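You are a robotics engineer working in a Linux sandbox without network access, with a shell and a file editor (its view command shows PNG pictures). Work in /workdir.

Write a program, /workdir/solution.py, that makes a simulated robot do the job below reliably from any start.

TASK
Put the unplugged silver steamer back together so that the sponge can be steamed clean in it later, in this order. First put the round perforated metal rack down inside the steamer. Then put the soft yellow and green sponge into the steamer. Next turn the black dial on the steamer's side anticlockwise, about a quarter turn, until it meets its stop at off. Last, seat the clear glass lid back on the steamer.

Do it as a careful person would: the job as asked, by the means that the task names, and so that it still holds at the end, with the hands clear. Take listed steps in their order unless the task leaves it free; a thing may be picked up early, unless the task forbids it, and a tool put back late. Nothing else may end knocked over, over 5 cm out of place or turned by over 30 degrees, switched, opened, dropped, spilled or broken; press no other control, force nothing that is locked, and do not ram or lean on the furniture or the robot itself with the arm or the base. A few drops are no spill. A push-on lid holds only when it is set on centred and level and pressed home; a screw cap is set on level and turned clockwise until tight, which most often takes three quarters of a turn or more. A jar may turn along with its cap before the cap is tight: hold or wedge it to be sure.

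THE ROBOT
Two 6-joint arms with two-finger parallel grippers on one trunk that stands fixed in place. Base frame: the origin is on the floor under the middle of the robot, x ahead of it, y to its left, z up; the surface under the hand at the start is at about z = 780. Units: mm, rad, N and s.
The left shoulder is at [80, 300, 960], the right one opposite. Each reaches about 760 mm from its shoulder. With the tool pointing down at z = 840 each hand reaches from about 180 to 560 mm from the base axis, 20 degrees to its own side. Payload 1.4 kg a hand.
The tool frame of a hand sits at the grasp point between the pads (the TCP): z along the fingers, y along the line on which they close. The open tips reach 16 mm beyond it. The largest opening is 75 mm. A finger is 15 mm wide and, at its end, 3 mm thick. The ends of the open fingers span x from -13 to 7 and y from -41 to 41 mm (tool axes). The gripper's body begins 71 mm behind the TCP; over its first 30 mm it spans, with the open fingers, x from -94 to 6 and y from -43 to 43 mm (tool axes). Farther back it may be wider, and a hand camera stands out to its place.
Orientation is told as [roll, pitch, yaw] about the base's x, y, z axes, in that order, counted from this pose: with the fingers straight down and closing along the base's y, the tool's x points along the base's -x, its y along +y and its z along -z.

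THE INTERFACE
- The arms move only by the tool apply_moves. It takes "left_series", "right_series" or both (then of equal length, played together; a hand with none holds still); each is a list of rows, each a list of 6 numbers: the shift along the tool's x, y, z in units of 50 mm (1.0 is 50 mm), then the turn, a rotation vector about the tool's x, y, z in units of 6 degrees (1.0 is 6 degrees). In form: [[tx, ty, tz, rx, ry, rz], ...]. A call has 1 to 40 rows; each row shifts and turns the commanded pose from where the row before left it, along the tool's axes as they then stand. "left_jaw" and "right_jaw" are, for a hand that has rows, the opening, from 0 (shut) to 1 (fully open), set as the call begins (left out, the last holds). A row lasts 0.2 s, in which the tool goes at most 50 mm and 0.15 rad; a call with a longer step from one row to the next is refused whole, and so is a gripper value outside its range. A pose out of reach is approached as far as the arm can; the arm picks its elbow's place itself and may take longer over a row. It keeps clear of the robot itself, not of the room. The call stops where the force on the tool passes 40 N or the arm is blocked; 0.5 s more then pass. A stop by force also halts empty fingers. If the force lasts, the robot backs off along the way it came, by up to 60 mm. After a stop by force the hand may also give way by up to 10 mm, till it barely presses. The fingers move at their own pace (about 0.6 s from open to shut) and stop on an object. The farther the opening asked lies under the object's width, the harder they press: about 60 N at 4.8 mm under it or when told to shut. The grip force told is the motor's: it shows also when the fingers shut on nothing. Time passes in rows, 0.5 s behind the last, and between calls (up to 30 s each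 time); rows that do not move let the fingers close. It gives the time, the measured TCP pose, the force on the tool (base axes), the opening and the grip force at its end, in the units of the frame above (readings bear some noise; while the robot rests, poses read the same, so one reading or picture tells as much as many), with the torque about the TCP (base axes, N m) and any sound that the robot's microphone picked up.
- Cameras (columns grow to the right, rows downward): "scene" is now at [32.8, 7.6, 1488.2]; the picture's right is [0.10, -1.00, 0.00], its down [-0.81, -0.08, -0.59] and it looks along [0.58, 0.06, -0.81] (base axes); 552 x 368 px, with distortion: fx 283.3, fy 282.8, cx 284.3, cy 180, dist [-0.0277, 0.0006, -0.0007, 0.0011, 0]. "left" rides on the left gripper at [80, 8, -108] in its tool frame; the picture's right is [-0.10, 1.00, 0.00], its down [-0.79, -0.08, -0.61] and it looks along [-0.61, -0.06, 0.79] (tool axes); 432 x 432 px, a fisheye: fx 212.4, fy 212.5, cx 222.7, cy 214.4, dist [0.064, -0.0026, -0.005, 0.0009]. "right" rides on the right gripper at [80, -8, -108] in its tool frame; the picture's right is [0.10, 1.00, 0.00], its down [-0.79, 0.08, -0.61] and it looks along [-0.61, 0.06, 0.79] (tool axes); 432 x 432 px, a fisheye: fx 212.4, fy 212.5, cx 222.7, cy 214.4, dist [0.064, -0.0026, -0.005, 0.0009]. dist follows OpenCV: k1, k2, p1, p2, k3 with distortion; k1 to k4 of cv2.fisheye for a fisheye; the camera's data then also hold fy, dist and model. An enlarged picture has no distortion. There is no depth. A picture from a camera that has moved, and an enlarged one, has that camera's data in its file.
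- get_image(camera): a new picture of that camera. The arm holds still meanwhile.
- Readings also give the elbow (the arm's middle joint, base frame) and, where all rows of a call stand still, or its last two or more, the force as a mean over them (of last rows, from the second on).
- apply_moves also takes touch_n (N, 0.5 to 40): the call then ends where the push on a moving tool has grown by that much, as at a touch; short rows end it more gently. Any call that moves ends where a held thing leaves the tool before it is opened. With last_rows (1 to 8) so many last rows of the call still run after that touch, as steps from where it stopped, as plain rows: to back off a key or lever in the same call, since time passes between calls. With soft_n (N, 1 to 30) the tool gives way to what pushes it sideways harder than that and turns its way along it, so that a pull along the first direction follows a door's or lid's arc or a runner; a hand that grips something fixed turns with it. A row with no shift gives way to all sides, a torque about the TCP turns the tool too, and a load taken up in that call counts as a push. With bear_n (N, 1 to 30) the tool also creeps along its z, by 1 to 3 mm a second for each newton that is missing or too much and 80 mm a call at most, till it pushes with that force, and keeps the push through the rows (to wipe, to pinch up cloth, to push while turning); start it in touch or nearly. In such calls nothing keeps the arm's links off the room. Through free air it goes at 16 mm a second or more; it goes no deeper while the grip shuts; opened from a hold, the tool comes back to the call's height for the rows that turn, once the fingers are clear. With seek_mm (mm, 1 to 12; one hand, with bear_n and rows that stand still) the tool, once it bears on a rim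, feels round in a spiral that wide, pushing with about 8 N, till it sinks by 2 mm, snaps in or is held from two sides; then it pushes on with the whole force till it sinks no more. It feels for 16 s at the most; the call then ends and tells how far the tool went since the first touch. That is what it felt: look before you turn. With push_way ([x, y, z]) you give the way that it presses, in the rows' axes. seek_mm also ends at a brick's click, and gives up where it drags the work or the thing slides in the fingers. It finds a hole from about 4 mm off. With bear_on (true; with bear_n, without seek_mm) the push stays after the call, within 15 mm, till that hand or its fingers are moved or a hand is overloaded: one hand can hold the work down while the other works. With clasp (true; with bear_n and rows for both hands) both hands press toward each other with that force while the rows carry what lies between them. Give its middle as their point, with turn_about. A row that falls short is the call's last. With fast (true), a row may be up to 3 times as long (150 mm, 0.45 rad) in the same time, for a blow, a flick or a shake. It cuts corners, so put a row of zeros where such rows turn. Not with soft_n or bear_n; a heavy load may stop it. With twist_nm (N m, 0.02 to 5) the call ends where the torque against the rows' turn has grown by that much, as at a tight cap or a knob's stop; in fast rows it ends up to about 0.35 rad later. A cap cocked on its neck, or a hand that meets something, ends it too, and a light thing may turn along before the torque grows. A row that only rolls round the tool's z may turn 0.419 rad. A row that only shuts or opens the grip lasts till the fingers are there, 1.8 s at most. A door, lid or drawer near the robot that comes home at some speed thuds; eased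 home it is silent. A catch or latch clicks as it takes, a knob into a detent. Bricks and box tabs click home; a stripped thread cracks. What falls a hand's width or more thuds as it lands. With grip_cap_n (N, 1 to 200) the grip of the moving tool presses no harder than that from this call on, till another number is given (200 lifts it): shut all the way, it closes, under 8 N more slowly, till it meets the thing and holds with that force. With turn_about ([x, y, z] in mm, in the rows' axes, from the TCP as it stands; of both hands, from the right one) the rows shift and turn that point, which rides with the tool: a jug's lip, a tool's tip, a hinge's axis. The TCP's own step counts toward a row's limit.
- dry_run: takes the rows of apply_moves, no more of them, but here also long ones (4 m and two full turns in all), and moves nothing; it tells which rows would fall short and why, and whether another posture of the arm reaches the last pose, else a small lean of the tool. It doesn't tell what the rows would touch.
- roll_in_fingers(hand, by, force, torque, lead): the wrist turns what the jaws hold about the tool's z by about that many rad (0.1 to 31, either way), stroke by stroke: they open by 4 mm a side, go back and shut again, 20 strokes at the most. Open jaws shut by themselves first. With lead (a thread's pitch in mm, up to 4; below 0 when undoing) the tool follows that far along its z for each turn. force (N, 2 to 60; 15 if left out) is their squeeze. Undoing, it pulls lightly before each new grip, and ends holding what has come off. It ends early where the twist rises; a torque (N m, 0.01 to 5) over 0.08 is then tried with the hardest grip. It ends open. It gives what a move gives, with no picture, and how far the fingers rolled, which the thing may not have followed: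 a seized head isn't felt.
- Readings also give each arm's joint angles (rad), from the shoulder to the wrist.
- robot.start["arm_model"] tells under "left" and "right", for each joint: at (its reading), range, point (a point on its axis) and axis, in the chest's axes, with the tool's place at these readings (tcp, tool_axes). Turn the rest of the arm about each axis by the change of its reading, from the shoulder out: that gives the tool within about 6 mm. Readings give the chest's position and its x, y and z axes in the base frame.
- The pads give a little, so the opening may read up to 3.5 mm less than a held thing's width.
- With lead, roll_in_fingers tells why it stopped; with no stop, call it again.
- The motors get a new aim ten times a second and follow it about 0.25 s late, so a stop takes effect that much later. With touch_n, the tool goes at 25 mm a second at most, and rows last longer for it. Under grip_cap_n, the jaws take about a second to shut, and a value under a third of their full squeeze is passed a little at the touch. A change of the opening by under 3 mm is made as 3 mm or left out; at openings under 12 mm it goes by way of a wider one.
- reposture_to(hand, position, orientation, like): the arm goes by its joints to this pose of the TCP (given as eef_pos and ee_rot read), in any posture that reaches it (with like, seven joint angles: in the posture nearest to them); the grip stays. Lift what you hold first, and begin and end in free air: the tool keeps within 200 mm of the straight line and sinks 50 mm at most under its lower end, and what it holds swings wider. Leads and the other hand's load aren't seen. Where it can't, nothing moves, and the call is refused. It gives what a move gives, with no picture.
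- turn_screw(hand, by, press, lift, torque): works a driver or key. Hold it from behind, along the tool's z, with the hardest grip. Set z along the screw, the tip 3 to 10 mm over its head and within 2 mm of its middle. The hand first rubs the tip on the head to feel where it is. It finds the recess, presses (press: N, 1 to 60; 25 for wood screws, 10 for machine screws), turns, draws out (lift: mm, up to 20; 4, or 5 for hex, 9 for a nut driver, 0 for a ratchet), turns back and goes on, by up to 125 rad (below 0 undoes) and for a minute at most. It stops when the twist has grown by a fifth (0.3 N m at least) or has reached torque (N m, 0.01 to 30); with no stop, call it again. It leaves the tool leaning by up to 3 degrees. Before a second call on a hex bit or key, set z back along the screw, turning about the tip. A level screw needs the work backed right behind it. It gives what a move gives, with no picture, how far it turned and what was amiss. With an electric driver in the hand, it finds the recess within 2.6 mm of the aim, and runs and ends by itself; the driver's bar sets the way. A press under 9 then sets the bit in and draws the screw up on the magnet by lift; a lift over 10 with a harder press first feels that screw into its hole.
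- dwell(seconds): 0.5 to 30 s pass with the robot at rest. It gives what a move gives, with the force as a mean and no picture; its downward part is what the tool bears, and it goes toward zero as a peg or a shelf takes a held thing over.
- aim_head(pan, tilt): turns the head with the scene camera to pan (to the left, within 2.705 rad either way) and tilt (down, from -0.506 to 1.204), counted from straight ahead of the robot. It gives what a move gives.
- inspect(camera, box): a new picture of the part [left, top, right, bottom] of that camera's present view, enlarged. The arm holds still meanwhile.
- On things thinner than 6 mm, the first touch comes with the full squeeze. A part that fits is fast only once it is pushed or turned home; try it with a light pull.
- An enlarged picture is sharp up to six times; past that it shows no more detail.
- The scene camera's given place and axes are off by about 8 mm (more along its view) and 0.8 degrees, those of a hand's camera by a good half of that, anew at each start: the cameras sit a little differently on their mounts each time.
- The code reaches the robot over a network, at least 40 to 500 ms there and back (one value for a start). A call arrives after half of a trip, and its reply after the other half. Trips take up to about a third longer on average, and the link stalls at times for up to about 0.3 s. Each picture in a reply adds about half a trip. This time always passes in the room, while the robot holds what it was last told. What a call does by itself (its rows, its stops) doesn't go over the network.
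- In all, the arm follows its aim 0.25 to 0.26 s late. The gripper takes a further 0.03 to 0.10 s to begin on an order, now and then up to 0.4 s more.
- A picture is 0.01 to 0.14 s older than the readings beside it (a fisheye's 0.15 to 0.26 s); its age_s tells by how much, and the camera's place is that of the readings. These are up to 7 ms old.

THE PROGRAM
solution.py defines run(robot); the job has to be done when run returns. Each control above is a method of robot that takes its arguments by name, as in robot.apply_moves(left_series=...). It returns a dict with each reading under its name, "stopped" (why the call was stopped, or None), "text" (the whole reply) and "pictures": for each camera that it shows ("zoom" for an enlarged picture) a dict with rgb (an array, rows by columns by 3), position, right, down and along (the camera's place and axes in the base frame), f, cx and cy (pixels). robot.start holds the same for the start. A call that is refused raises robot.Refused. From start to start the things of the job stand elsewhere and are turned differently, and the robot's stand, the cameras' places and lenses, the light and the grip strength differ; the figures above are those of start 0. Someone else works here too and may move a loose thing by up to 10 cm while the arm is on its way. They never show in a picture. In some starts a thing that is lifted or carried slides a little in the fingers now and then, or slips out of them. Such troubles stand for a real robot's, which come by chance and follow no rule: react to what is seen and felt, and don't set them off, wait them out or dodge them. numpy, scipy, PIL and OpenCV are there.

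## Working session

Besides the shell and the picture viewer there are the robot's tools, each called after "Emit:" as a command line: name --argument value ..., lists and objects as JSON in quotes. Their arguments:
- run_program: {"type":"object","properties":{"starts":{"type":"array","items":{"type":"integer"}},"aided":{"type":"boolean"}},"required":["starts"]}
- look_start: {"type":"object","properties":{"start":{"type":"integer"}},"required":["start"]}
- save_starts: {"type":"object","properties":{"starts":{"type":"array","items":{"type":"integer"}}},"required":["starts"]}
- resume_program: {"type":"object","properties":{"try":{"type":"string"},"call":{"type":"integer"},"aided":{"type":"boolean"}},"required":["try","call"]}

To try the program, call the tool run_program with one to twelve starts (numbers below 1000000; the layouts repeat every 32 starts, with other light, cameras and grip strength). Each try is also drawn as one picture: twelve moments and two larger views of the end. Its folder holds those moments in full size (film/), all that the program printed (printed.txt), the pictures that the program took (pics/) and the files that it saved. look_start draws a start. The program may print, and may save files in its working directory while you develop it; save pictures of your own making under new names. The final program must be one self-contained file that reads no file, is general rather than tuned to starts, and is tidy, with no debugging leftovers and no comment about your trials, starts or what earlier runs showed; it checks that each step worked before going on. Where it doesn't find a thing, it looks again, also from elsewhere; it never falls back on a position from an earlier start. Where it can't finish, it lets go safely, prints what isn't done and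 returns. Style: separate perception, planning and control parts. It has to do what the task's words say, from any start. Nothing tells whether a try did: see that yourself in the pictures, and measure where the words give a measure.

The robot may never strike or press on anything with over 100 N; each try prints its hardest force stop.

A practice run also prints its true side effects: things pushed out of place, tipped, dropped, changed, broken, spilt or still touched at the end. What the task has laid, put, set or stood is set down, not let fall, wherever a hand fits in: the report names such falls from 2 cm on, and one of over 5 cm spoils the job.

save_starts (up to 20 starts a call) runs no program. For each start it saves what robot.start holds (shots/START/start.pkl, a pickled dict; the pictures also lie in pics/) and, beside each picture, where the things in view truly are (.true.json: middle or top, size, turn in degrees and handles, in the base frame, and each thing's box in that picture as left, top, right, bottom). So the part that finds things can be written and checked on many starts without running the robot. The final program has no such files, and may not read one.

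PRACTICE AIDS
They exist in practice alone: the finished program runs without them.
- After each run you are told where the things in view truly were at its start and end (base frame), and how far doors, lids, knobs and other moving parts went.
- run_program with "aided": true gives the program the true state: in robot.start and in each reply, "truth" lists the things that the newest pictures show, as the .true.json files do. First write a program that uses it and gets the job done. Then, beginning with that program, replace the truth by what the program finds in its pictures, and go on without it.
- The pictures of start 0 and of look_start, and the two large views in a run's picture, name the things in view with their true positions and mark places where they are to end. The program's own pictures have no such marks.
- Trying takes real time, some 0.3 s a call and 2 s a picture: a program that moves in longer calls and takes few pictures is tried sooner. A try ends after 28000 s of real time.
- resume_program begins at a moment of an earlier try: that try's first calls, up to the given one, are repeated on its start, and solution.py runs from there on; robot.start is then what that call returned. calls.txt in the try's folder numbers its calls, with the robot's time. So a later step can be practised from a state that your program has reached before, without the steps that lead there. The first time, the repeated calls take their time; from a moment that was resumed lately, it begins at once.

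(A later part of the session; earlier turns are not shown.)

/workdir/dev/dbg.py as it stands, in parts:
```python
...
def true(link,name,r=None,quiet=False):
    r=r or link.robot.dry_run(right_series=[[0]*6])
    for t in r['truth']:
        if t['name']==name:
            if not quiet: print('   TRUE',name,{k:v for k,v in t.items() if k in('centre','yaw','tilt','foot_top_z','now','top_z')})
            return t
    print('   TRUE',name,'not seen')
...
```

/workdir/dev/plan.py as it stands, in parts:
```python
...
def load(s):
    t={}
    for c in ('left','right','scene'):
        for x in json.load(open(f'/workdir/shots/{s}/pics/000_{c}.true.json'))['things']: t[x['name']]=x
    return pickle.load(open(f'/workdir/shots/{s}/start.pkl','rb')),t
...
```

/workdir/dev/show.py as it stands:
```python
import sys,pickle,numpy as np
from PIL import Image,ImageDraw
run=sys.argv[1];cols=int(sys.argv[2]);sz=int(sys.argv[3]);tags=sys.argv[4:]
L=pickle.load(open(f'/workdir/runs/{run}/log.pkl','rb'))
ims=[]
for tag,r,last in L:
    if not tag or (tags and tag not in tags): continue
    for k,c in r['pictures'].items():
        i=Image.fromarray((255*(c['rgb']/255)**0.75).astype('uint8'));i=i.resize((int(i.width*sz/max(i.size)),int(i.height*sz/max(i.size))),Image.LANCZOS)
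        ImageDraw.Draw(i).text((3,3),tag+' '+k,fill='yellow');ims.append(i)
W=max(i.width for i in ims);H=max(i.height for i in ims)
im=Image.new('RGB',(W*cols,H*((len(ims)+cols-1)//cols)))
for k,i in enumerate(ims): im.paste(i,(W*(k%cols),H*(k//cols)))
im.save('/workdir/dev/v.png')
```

View /workdir/dev/m0.png

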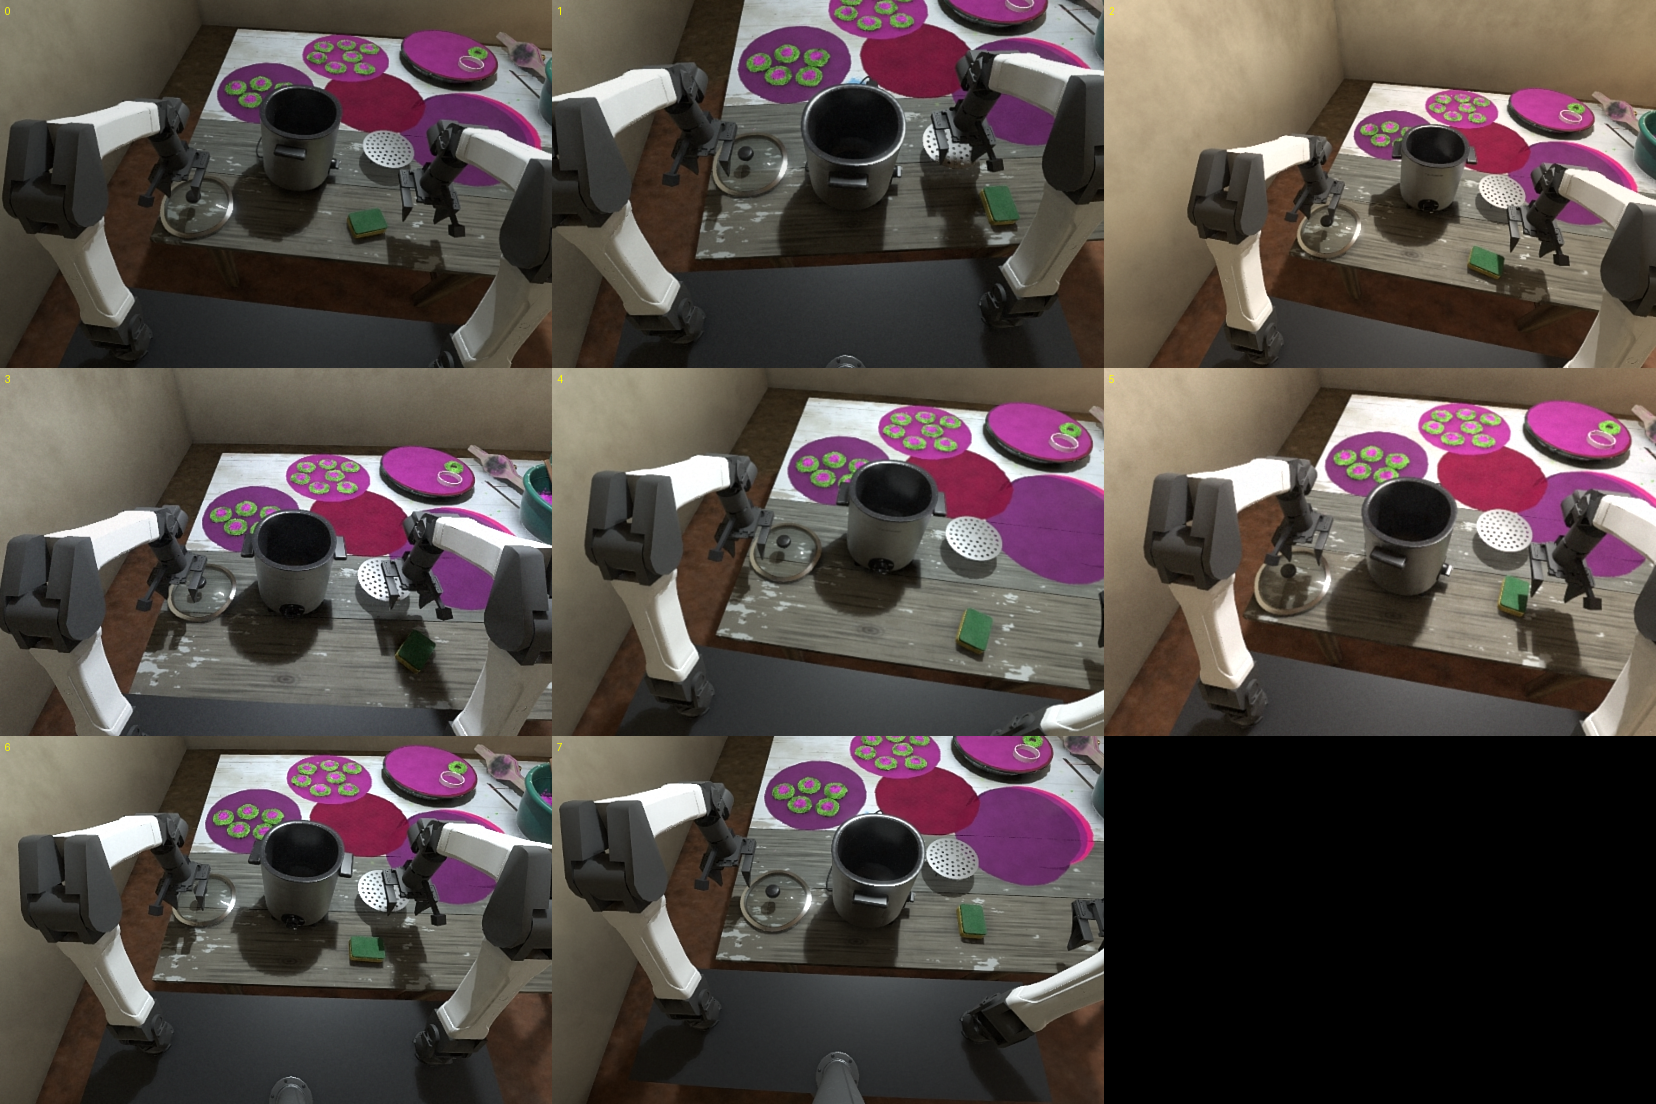

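View /workdir/dev/v.png

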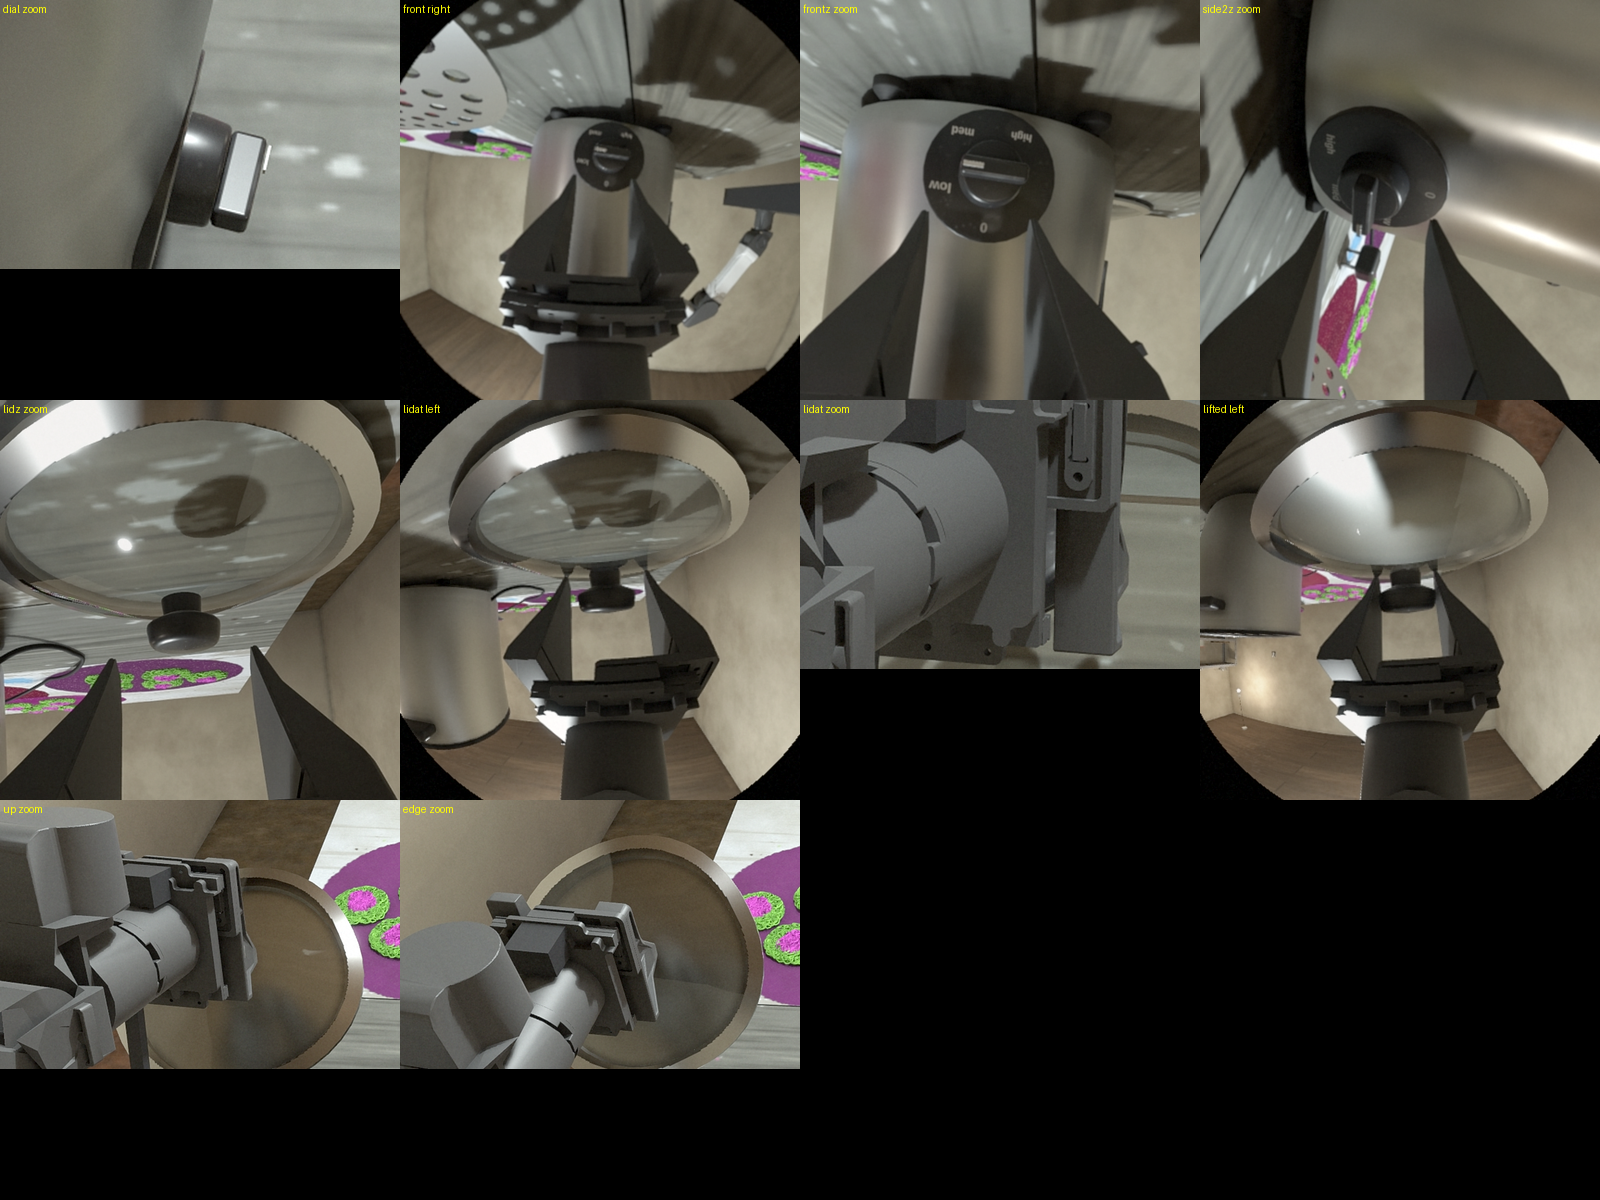

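```bash
cd /workdir; python3 - <<'E'
import json,pickle,numpy as np
for s in range(32):
    t={}
    for c in ('left','right','scene'):
        for x in json.load(open(f'shots/{s}/pics/000_{c}.true.json'))['things']: t[x['name']]=x
    d=pickle.load(open(f'shots/{s}/start.pkl','rb'))
    st=t['food steamer'];l=t['food steamer lid'];r=t['steaming rack'];sp=t['sponge']
    f=lambda v:'('+','.join('%d'%a for a in v[:2])+')'
    c=st['centre'];R=np.hypot(c[0]-60,c[1]+300);L=np.hypot(c[0]-60,c[1]-300)
    print(s,'st',f(st['centre']),int(st['yaw']),'R%d L%d'%(R,L),'lid',f(l['centre']),'rack',f(r['centre']),int(r['yaw']),'sp',f(sp['centre']),'R',f(d['right_eef_pos']))
E
cat dev/plan.py; cat runs/009_start4/printed.txt | cut -c1-220 | tail -70
```

```text
0 st (607,17) -8 R632 L615 lid (428,296) rack (671,-267) -23 sp (418,-193) R (396,-302)
1 st (415,-40) -8 R440 L491 lid (475,238) rack (475,-319) 173 sp (307,-412) R (396,-297)
2 st (648,-15) -86 R653 L667 lid (419,298) rack (653,-278) -110 sp (390,-214) R (399,-300)
3 st (503,0) -90 R535 L535 lid (479,284) rack (512,-278) -6 sp (310,-330) R (397,-299)
4 st (553,-50) -90 R552 L604 lid (487,233) rack (578,-312) 88 sp (312,-297) R (284,-574)
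5 st (489,51) -14 R554 L496 lid (386,353) rack (626,-222) -30 sp (434,-249) R (398,-301)
6 st (492,-13) -99 R518 L533 lid (488,299) rack (502,-279) 86 sp (319,-213) R (396,-299)
7 st (420,-73) -8 R425 L518 lid (405,206) rack (547,-332) -7 sp (352,-373) R (245,-601)
8 st (468,-57) -91 R474 L542 lid (408,250) rack (575,-337) 82 sp (418,-398) R (265,-585)
9 st (530,38) -13 R578 L538 lid (411,318) rack (581,-235) -175 sp (323,-331) R (394,-300)
10 st (526,-24) -19 R541 L567 lid (443,293) rack (620,-304) 92 sp (333,-280) R (397,-302)
11 st (581,-26) -87 R588 L614 lid (525,295) rack (672,-274) 171 sp (364,-299) R (396,-302)
12 st (594,-11) -24 R607 L617 lid (438,294) rack (643,-277) 103 sp (442,-279) R (396,-302)
13 st (445,-47) -142 R460 L518 lid (374,239) rack (597,-358) 84 sp (321,-351) R (279,-577)
14 st (591,-8) -100 R605 L613 lid (460,304) rack (623,-272) 100 sp (351,-219) R (397,-302)
15 st (587,40) -72 R627 L587 lid (411,327) rack (628,-262) -33 sp (406,-247) R (397,-303)
16 st (603,50) -90 R646 L597 lid (394,334) rack (626,-234) -106 sp (340,-209) R (398,-300)
17 st (607,11) -90 R629 L618 lid (494,290) rack (662,-306) 3 sp (509,-347) R (399,-301)
18 st (603,50) -90 R646 L597 lid (372,300) rack (628,-223) -52 sp (422,-299) R (396,-299)
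19 st (589,-69) -75 R577 L644 lid (398,248) rack (645,-337) 6 sp (474,-373) R (395,-299)
20 st (591,44) -91 R632 L589 lid (424,334) rack (633,-245) -178 sp (483,-219) R (397,-298)
21 st (603,0) -90 R620 L620 lid (355,227) rack (611,-284) 34 sp (355,-220) R (396,-300)
22 st (549,-9) -15 R569 L578 lid (442,296) rack (604,-294) -98 sp (336,-316) R (396,-302)
23 st (626,26) -91 R653 L628 lid (416,350) rack (616,-226) 169 sp (374,-233) R (394,-302)
24 st (567,-51) -87 R564 L616 lid (546,261) rack (615,-326) -14 sp (410,-355) R (285,-578)
25 st (503,0) -90 R535 L535 lid (260,238) rack (527,-284) 59 sp (304,-359) R (288,-571)
26 st (486,-21) -29 R509 L533 lid (372,294) rack (640,-270) 90 sp (492,-278) R (396,-301)
27 st (553,50) -90 R604 L552 lid (479,351) rack (572,-214) 21 sp (354,-217) R (397,-300)
28 st (500,-27) -83 R517 L548 lid (546,304) rack (574,-294) 91 sp (280,-190) R (307,-557)
29 st (653,100) -90 R715 L625 lid (424,396) rack (689,-141) 169 sp (484,-241) R (397,-302)
30 st (653,0) -90 R664 L664 lid (427,286) rack (694,-281) 11 sp (481,-225) R (398,-302)
31 st (565,51) -89 R615 L563 lid (406,343) rack (615,-231) 55 sp (376,-314) R (398,-300)
import numpy as np,math,pickle,json
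from scipy.spatial.transform import Rotation as Rot
np.set_printoptions(precision=1,suppress=True,linewidth=200)
rad=math.radians
def unit(v): v=np.array(v,float); return v/np.linalg.norm(v)
class Arm:
    def __init__(s,start,h):
        m=start['arm_model'][h]; I=[0,1,3,4,5,6]
        c=np.array(start['chest position']); s.side=1 if h=='left' else -1
        s.q0=np.array(m['at'])[I]; s.rng=np.array(m['range'])[I]; s.pt=np.array(m['point'])[I]+c
        s.ax=np.array([unit(m['axis'][i]) for i in I]); s.tcp=np.array(m['tcp'])+c
        U,_,V=np.linalg.svd(np.array(m['tool_axes']).T); s.R=U@V
        s.K=[np.cross(np.eye(3),a) for a in s.ax]
    def fk(s,q):
        n=len(q);R=np.tile(np.eye(3),(n,1,1));t=np.zeros((n,3));P=[]
        for i in range(6):
            P.append(R@s.pt[i]+t)
            a=(q[:,i]-s.q0[i])[:,None,None];K=s.K[i]
            R=R@(np.eye(3)+np.sin(a)*K+(1-np.cos(a))*(K@K))
            t=P[-1]-R@s.pt[i]
        return R@s.tcp+t,R@s.R,np.stack(P,1)
def line(a,b,n): return list(np.linspace(a,b,n))
def hand_spheres(w,side):
    S=[]
    for sg in(-1,1):
        for a,b in(((6,1.5,13),(6,5,-15)),((6,5,-15),(6,25,-58)),((-6,1.5,13),(-30,5,-12)),((-30,5,-12),(-90,25,-59)),((-15,5,-15),(-40,25,-58)),((6,25,-66),(-90,25,-66))):
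            for p in line(a,b,4): S.append([p[0],sg*(p[1]+w/2),p[2],2])
        for z in(-75,-92):
            for p in line((2,39,z),(-90,39,z),5): S.append([p[0],sg*p[1],p[2],4])
    for x in(2,-90):
        for y in(-15,15):
            for z in(-75,-92): S.append([x,y,z,4])
    S+=[[-44,0,z,31] for z in(-110,-130,-150)]+[[-82,0,-104,14],[-44,0,-170,38]]
    S+=[[x,side*6,-128,8] for x in range(-5,75,12)]+[[88,side*8,-128,21]]
    return np.array(S)
def body(arm,q,S):
    p,R,J=arm.fk(q)
    H=p[:,None]+np.einsum('nij,kj->nki',R,S[:,:3])
    L=np.stack([J[:,4],(J[:,3]+J[:,4])/2,J[:,3]]+[J[:,3]+(J[:,2]-J[:,3])*f for f in(.2,.4,.6,.8,1)],1)
    return p,R,np.concatenate([H,L],1),np.r_[S[:,3],[40,40,42,42,42,42,45,50]]
def box2(a,b): return np.hypot(np.maximum(a,0),np.maximum(b,0))+np.minimum(np.maximum(a,b),0)
def pot_dist(P,c,yaw):
    d=P-np.array([c[0],c[1],0]);r=np.hypot(d[...,0],d[...,1]);z=d[...,2]
    wall=box2(np.abs(r-96)-7,z-1020)
    u=np.abs(d[...,0]*math.cos(yaw)+d[...,1]*math.sin(yaw));v=np.abs(-d[...,0]*math.sin(yaw)+d[...,1]*math.cos(yaw))
    handle=box2(box2(np.abs(u-118)-17,v-38),np.abs(z-982)-10)
    return np.minimum(np.minimum(wall,handle),z-780)
def solve(res,q,lo,hi,it=40):
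    q=np.clip(q,lo,hi);n,k=q.shape;lam=np.full(n,300.);r=res(q);cost=(r*r).sum(1)
    for _ in range(it):
        Q=(q[:,None]+1e-4*np.eye(k)).reshape(-1,k)
        J=(res(Q).reshape(n,k,-1)-r[:,None])/1e-4
        g=np.einsum('nkm,nm->nk',J,r)
        free=~(((q<=lo)&(g>0))|((q>=hi)&(g<0)));J=J*free[...,None];g=g*free
        dq=-np.linalg.solve(J@J.transpose(0,2,1)+lam[:,None,None]*np.eye(k),g[...,None])[...,0]
        dq*=np.minimum(1,0.4/(np.abs(dq).max(1,keepdims=True)+1e-9))
        q2=np.clip(q+dq,lo,hi);r2=res(q2);c2=(r2*r2).sum(1);ok=c2<cost
        q[ok]=q2[ok];r[ok]=r2[ok];cost[ok]=c2[ok];lam=np.where(ok,lam/3,lam*5)
    o=np.argsort(cost);return q[o],cost[o]
def load(s):
    t={}
    for c in ('left','right','scene'):
        for x in json.load(open(f'/workdir/shots/{s}/pics/000_{c}.true.json'))['things']: t[x['name']]=x
    return pickle.load(open(f'/workdir/shots/{s}/start.pkl','rb')),t
def seeds(arm,target,n,rng):
    az=math.atan2(target[1]-arm.pt[0][1],target[0]-arm.pt[0][0])*-arm.side
    return np.c_[az+rng.normal(0,.15,n),rng.uniform(.3,1,n),rng.uniform(.4,1.2,n),rng.uniform(.3,1.3,n),rng.uniform(1,2.1,n),rng.uniform(-2,2,n)]
def describe(R):
    z=R[:,2];az=math.atan2(z[1],z[0]);el=math.asin(-z[2]);y=np.array([-math.sin(az),math.cos(az),0]);x=np.cross(y,z)
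    return np.degrees([az,el,math.atan2(R[:,0]@y,R[:,0]@x)])
   centre in tool [32.   3.  52.9]
d r 26.3 [556.8 -58.6 990. ] [51. 55. 25.] err [-1.3 -3.4 -3.8] q [21 54 27 67 73  0] qe [-0.2  0.6 -0.8  1.2  0.3  0.1] F [-9.8, -4.2, -4.0] op 2.5  
   TRUE steaming rack {'centre': [563.0, -67.0, 923.0], 'yaw': 170.0, 'tilt': 75, 'foot_top_z': [818.0, 1028.0]}
   centre in tool [32.6  2.6 53.3]
d r 27.6 [558.3 -57.6 974.3] [52. 56. 26.] err [-1.2 -2.5 -1.4] q [21 54 30 66 73 -1] qe [-0.2  0.   0.1  0.5  0.1  0.2] F [6.4, 2.4, 2.3] op 2.5  
   TRUE steaming rack {'centre': [564.0, -67.0, 907.0], 'yaw': 172.0, 'tilt': 75, 'foot_top_z': [801.0, 1013.0]}
   centre in tool [32.5  2.  53.5]
down r 28.9 [559.6 -57.  971.9] [51. 55. 25.] err [ 0.1 -1.9  3.2] q [21 53 34 63 73 -1] qe [-0.2 -0.  -0.6  0.6 -0.1  0.2] F [-1.7, -1.2, 0.9] op 2.5  
   TRUE steaming rack {'centre': [566.0, -65.0, 905.0], 'yaw': 171.0, 'tilt': 75, 'foot_top_z': [800.0, 1011.0]}
   centre in tool [32.   2.9 53.6]
down r 30.1 [559.7 -56.5 971.5] [51. 54. 25.] err [ 0.2 -1.4  9.8] q [21 51 37 60 73 -1] qe [-0.2 -0.5 -1.   0.8 -0.3  0.1] F [3.0, 0.1, 4.2] op 2.5  
   TRUE steaming rack {'centre': [567.0, -64.0, 905.0], 'yaw': 170.0, 'tilt': 75, 'foot_top_z': [801.0, 1010.0]}
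   centre in tool [31.6  2.9 53.4]
open r 31.8 [559.3 -56.5 970.9] [51. 55. 25.] err [-0.2 -1.4  9.2] q [21 51 37 60 73 -1] qe [-0.2 -0.8 -0.5  0.5 -0.1  0.1] F [2.6, 0.6, 3.8] op 14.5  
   TRUE steaming rack {'centre': [568.0, -67.0, 903.0], 'yaw': 165.0, 'tilt': 73, 'foot_top_z': [800.0, 1007.0]}
open r 33.2 [559.1 -56.9 965.9] [51. 55. 25.] err [-0.4 -1.8  4.2] q [21 51 38 59 74 -1] qe [-0.1 -0.8  0.6 -0.1  0.2  0.1] F [1.4, -0.6, 1.2] op 30.4  
   TRUE steaming rack {'centre': [567.0, -72.0, 900.0], 'yaw': 155.0, 'tilt': 70, 'foot_top_z': [799.0, 1000.0]}
out r 36.2 [ 548.7  -62.8 1068.4] [45. 47. 21.] err [-0.1  0.9 -2.4] q [21 45 28 67 74  2] qe [ 0.1  0.8 -1.2  0.8  0.1 -0.1] F [7.7, 2.6, 3.2] op 30.4  
   TRUE steaming rack {'centre': [559.0, -76.0, 873.0], 'yaw': 156.0, 'tilt': 45, 'foot_top_z': [771.0, 975.0]}
out r 38.8 [ 534.6  -69.1 1181.9] [39. 32. 16.] err [-0.   1.3 -3.7] q [21 34 28 62 74  6] qe [ 0.2  0.9 -1.2  1.  -0.  -0.3] F [-6.2, -1.9, -5.9] op 0.0  
   TRUE steaming rack {'centre': [559.0, -76.0, 873.0], 'yaw': 156.0, 'tilt': 45, 'foot_top_z': [771.0, 975.0]}
high az planned -60.09347688320229 offset az -77.0053832080835
 r 42.0 [ 401.4 -347.9 1049.2] [ 0. 58.  0.] err [ 1.4  2.1 -0.8] q [-10  -3  94  56  85  -8] qe [ 0.4  0.6 -0.5  0.3  0.1  0.3] F [1.8, 0.7, 1.1] op 0.0  
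  push [-0.   0.  -0.1] [-25.  48. -90.]
  push [ 0.  -0.  -0.1] [-24.  52. -88.]
  push [ 0.  -0.   0.4] [-24.  54. -88.]
  push [ 0.3 -1.  -0.3] [-29.  55. -94.]
  push [ 0. -0. -0.] [ -39.   56. -110.]
  push [ 0. -0. -0.] [ -39.   56. -110.]
  push [ 0. -0. -0.] [ -39.   57. -110.]
  push [ 0. -0. -0.] [ -39.   58. -110.]
  push [-0. -0. -0.] [ -39.   58. -110.]
 l 44.3 [ 397.4  299.6 1033.8] [-0. 58.  0.] err [ 0.   0.  -1.3] q [  0  -5 100  53  90   0] qe [-0.   0.4 -0.3  0.4 -0.1 -0.1] F [5.5, 0.8, 4.5] op 0.0  
pushtop l 48.3 [ 547.9  -63.5 1074.3] [-25.  47. -89.] err [-0.4  1.8  3.3] q [34 48 29 61 96 96] qe [-0.2 -0.3 -0.1  0.1 -0.1 -0.6] F [-6.7, 5.4, -3.6] op 0.0  
in l 50.4 [553.4 -78.5 995.7] [-24.  54. -88.] err [0.5 2.1 3.1] q [35 55 30 60 97 97] qe [-0.2 -0.8  1.  -0.5 -0.1 -0.1] F [-9.4, 8.7, -3.9] op 0.0  
push l 52.1 [ 558.  -100.1  964.8] [-29.  54. -94.] err [0.3 2.3 6. ] q [ 36  60  28  56  94 100] qe [-0.1 -1.5  1.9 -0.9  0.3 -0.3] F [2.4, -1.7, 0.7] op 0.0  
   TRUE steaming rack {'centre': [559.0, -76.0, 873.0], 'yaw': 156.0, 'tilt': 45, 'foot_top_z': [771.0, 975.0]}
back l 54.7 [ 547.1  -68.8 1059.8] [-25.  49. -89.] err [ -1.2  -3.5 -11.2] q [35 49 29 61 96 97] qe [ 0.3  0.7  0.8 -0.3 -0.1 -0.2] F [5.7, -3.1, -1.2] op 0.0  
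   TRUE steaming rack {'centre': [559.0, -76.0, 873.0], 'yaw': 156.0, 'tilt': 45, 'foot_top_z': [771.0, 975.0]}
   TRUE steaming rack {'centre': [559.0, -76.0, 873.0], 'yaw': 156.0, 'tilt': 45, 'foot_top_z': [771.0, 975.0]}
in l 62.6 [551.8 -77.6 994.5] [-24.  55. -88.] err [-1.1  3.   1.9] q [35 55 31 59 97 97] qe [-0.2 -1.1  1.6 -0.4 -0.  -0.2] F [-8.7, 6.6, -3.4] op 0.0  
push l 65.0 [ 561.  -110.   955.2] [ -39.   55. -109.] err [-0.5 -1.9  4.7] q [ 35  63  25  57  88 106] qe [ 0.2  0.6 -2.1  1.1  0.2 -0.2] F [-8.4, 5.0, -0.3] op 0.0  
   TRUE steaming rack {'centre': [557.0, -73.0, 873.0], 'yaw': 151.0, 'tilt': 32, 'foot_top_z': [787.0, 958.0]}
back l 68.2 [ 547.6  -66.9 1060.6] [-24.  49. -89.] err [ -0.7  -1.6 -10.4] q [35 48 30 60 97 97] qe [ 0.2  0.1  1.7 -0.8  0.1 -0.1] F [-6.3, 5.2, -4.7] op 0.0  
   TRUE steaming rack {'centre': [555.0, -63.0, 873.0], 'yaw': 157.0, 'tilt': 45, 'foot_top_z': [771.0, 975.0]}
   TRUE steaming rack {'centre': [555.0, -63.0, 873.0], 'yaw': 157.0, 'tilt': 45, 'foot_top_z': [771.0, 975.0]}
in l 76.3 [553.5 -78.  998.9] [-24.  54. -88.] err [0.6 2.6 6.3] q [35 55 30 60 97 97] qe [-0.2 -0.9  0.5 -0.2 -0.  -0. ] F [5.7, -3.0, 2.4] op 0.0  
push l 78.5 [ 559.3 -112.   951.5] [ -39.   55. -109.] err [-0.6 -4.2 13.3] q [ 35  62  29  54  88 106] qe [ 0.4 -2.1  2.1 -2.   0.1 -0.1] F [-1.0, -0.4, 1.8] op 0.0  
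   TRUE steaming rack {'centre': [556.0, -73.0, 872.0], 'yaw': 150.0, 'tilt': 29, 'foot_top_z': [791.0, 954.0]}
back l 81.9 [ 547.5  -67.8 1062.7] [-25.  49. -90.] err [-0.8 -2.5 -8.3] q [35 49 29 61 96 97] qe [ 0.2  0.5  0.6 -0.3 -0.2 -0.1] F [9.7, -7.4, 4.8] op 0.0  
   TRUE steaming rack {'centre': [555.0, -63.0, 873.0], 'yaw': 157.0, 'tilt': 45, 'foot_top_z': [771.0, 975.0]}
   TRUE steaming rack {'centre': [555.0, -63.0, 873.0], 'yaw': 157.0, 'tilt': 45, 'foot_top_z': [771.0, 975.0]}
in l 89.8 [552.9 -77.6 999.7] [-24.  54. -88.] err [-0.   3.   7.1] q [35 55 29 60 96 97] qe [-0.3 -0.9  0.2  0.2 -0.3 -0.3] F [3.1, -1.4, 2.5] op 0.0  
push l 92.5 [ 558.5 -111.2  937.3] [ -39.   56. -110.] err [-2.1 -2.9  6.9] q [ 35  63  29  54  88 106] qe [ 0.2 -1.8  2.5 -1.7 -0.3 -0.1] F [-12.1, 7.9, -1.5] op 0.0  
   TRUE steaming rack {'centre': [555.0, -65.0, 870.0], 'yaw': 142.0, 'tilt': 17, 'foot_top_z': [808.0, 933.0]}
back l 95.9 [ 546.6  -68.5 1057.4] [-25.  49. -89.] err [ -1.7  -3.2 -13.6] q [35 49 29 61 96 97] qe [ 0.3  1.1  0.3  0.3 -0.1 -0. ] F [-0.1, 0.2, -0.8] op 0.0  
   TRUE steaming rack {'centre': [555.0, -65.0, 870.0], 'yaw': 142.0, 'tilt': 17, 'foot_top_z': [808.0, 933.0]}
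   TRUE steaming rack {'centre': [555.0, -65.0, 870.0], 'yaw': 142.0, 'tilt': 17, 'foot_top_z': [808.0, 933.0]}
in l 103.9 [551.4 -78.7 997.6] [-24.  54. -88.] err [-1.5  1.9  5. ] q [35 55 30 60 97 97] qe [-0.1 -1.2  1.2 -0.2 -0.  -0.2] F [-9.9, 8.1, -3.6] op 0.0  
push l 106.6 [ 561.6 -109.2  933.3] [ -39.   57. -109.] err [-0.6 -1.9  7.7] q [ 35  65  27  56  88 106] qe [ 0.2 -1.1  0.8 -0.7  0.1 -0.3] F [4.3, -3.2, 0.7] op 0.0  
   TRUE steaming rack {'centre': [556.0, -61.0, 869.0], 'yaw': 141.0, 'tilt': 14, 'foot_top_z': [813.0, 926.0]}
back l 110.6 [ 546.   -68.2 1063.7] [-25.  48. -90.] err [-2.3 -2.9 -7.3] q [35 48 31 60 96 97] qe [ 0.3 -0.6  2.5 -1.3 -0.   0. ] F [10.8, -7.5, 5.4] op 0.0  
   TRUE steaming rack {'centre': [555.0, -61.0, 869.0], 'yaw': 141.0, 'tilt': 13, 'foot_top_z': [815.0, 924.0]}
   TRUE steaming rack {'centre': [555.0, -61.0, 869.0], 'yaw': 141.0, 'tilt': 13, 'foot_top_z': [815.0, 924.0]}
in l 118.5 [552.9 -77.8 997. ] [-24.  54. -88.] err [-0.   2.8  4.4] q [35 55 30 60 97 97] qe [-0.2 -0.9  0.7 -0.1 -0.  -0.2] F [2.1, -1.1, 1.1] op 0.0  
push l 121.6 [ 558.7 -109.8  925.7] [ -39.   58. -110.] err [-2.1 -1.6  7.4] q [ 35  65  27  56  88 106] qe [ 0.2 -1.   0.6 -0.1 -0.1 -0.3] F [4.3, -3.4, 1.8] op 0.0  
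   TRUE steaming rack {'centre': [555.0, -57.0, 867.0], 'yaw': 138.0, 'tilt': 7, 'foot_top_z': [823.0, 911.0]}
back l 125.7 [ 546.7  -66.7 1060.4] [-25.  49. -90.] err [ -1.6  -1.4 -10.6] q [35 48 30 61 96 97] qe [ 0.1  0.   1.7 -0.6 -0.3 -0.1] F [-1.4, -0.5, -1.7] op 0.0  
   TRUE steaming rack {'centre': [554.0, -55.0, 867.0], 'yaw': 136.0, 'tilt': 5, 'foot_top_z': [826.0, 907.0]}
   TRUE steaming rack {'centre': [554.0, -55.0, 867.0], 'yaw': 136.0, 'tilt': 5, 'foot_top_z': [826.0, 907.0]}
```

```bash
cd /workdir; df -h . | tail -1; free -g | head -2; ls runs/010_start22 runs/010_start22/pics; head -c 900 runs/010_start22/calls.txt; python3 -c "
import pickle,pprint
d=pickle.load(open('shots/0/start.pkl','rb'));pprint.pprint(d['arm_model']['right'],width=200,compact=True);print(list(d))"; cd dev; python3 show.py 009_start4 4 400 lifted hover d0 d2 d5 out leaning pushtop pushed
```

```text
/dev/vda        252G  1.6G   80G   2% /
               total        used        free      shared  buff/cache   available
Mem:               3           0           3           0           0           3
runs/010_start22:
calls.txt
film
film.png
log.pkl
pics
printed.txt
solution.py

runs/010_start22/pics:
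000_left.json
000_left.png
000_right.json
000_right.png
000_scene.json
000_scene.png
001_zoom.json
001_zoom.png
005_right.json
005_right.png
006_zoom.json
006_zoom.png
009_right.json
009_right.png
010_zoom.json
010_zoom.png
013_left.json
013_left.png
014_zoom.json
014_zoom.png
017_left.json
017_left.png
018_zoom.json
018_zoom.png
022_left.json
022_left.png
024_zoom.json
024_zoom.png
026_zoom.json
026_zoom.png
1 0.1 s inspect
2 1.2 s apply_moves
3 6.3 s apply_moves
4 6.5 s get_image
5 6.7 s inspect
6 12.1 s apply_moves
7 12.3 s get_image
8 12.5 s inspect
9 14.0 s apply_moves
10 16.9 s apply_moves
11 17.1 s get_image
12 17.3 s inspect
13 19.0 s apply_moves
14 19.2 s get_image
15 19.4 s inspect
16 21.0 s apply_moves
17 23.7 s apply_moves
18 23.8 s get_image
19 26.0 s apply_moves
20 26.1 s inspect
21 27.5 s apply_moves
22 27.8 s inspect
{'at': [-0.00401, 0.46757, 0.0, 1.62979, 1.04737, 1.57708, -0.00506],
 'axis': [[0.0, 0.0, 1.0], [0.004, 1.0, 0.0], [0.0, 0.0, 0.0], [0.004, 1.0, 0.0], [0.004, 1.0, 0.0], [-1.0, 0.004, 0.0031], [-0.0031, -0.0062, -1.0]],
 'point': [[60.0, -300.0, -40.9], [80.0, -300.1, 0.0], [80.0, -300.1, 0.0], [199.0, -300.5, 235.7], [441.0, -301.5, 164.4], [480.2, -301.7, 90.3], [440.6, -301.7, 55.1]],
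 'range': [[-2.58309, 3.01942], [-1.53589, 2.05949], [0.0, 0.0], [0.03491, 3.05433], [-1.53589, 1.53589], [0.03491, 3.10669], [-2.05949, 2.05949]],
 'slides': [False, False, False, False, False, False, False],
 'tcp': [396.2, -302.6, -75.7],
 'tool_axes': [[-1.0, -0.0011, 0.0031], [-0.0011, 1.0, -0.0062], [-0.0031, -0.0062, -1.0]]}
['stopped', 'text', 'clock', 'left_eef_pos', 'left_ee_rot', 'left_force', 'left_moment', 'left_opening', 'left_finger_force', 'left_joint angles', 'left_elbow', 'right_eef_pos', 'right_ee_rot', 'right_force', 'right_moment', 'right_opening', 'right_finger_force', 'right_joint angles', 'right_elbow', 'chest position', 'chest axes', 'head pan, tilt', 'pictures', 'arm_model']
```

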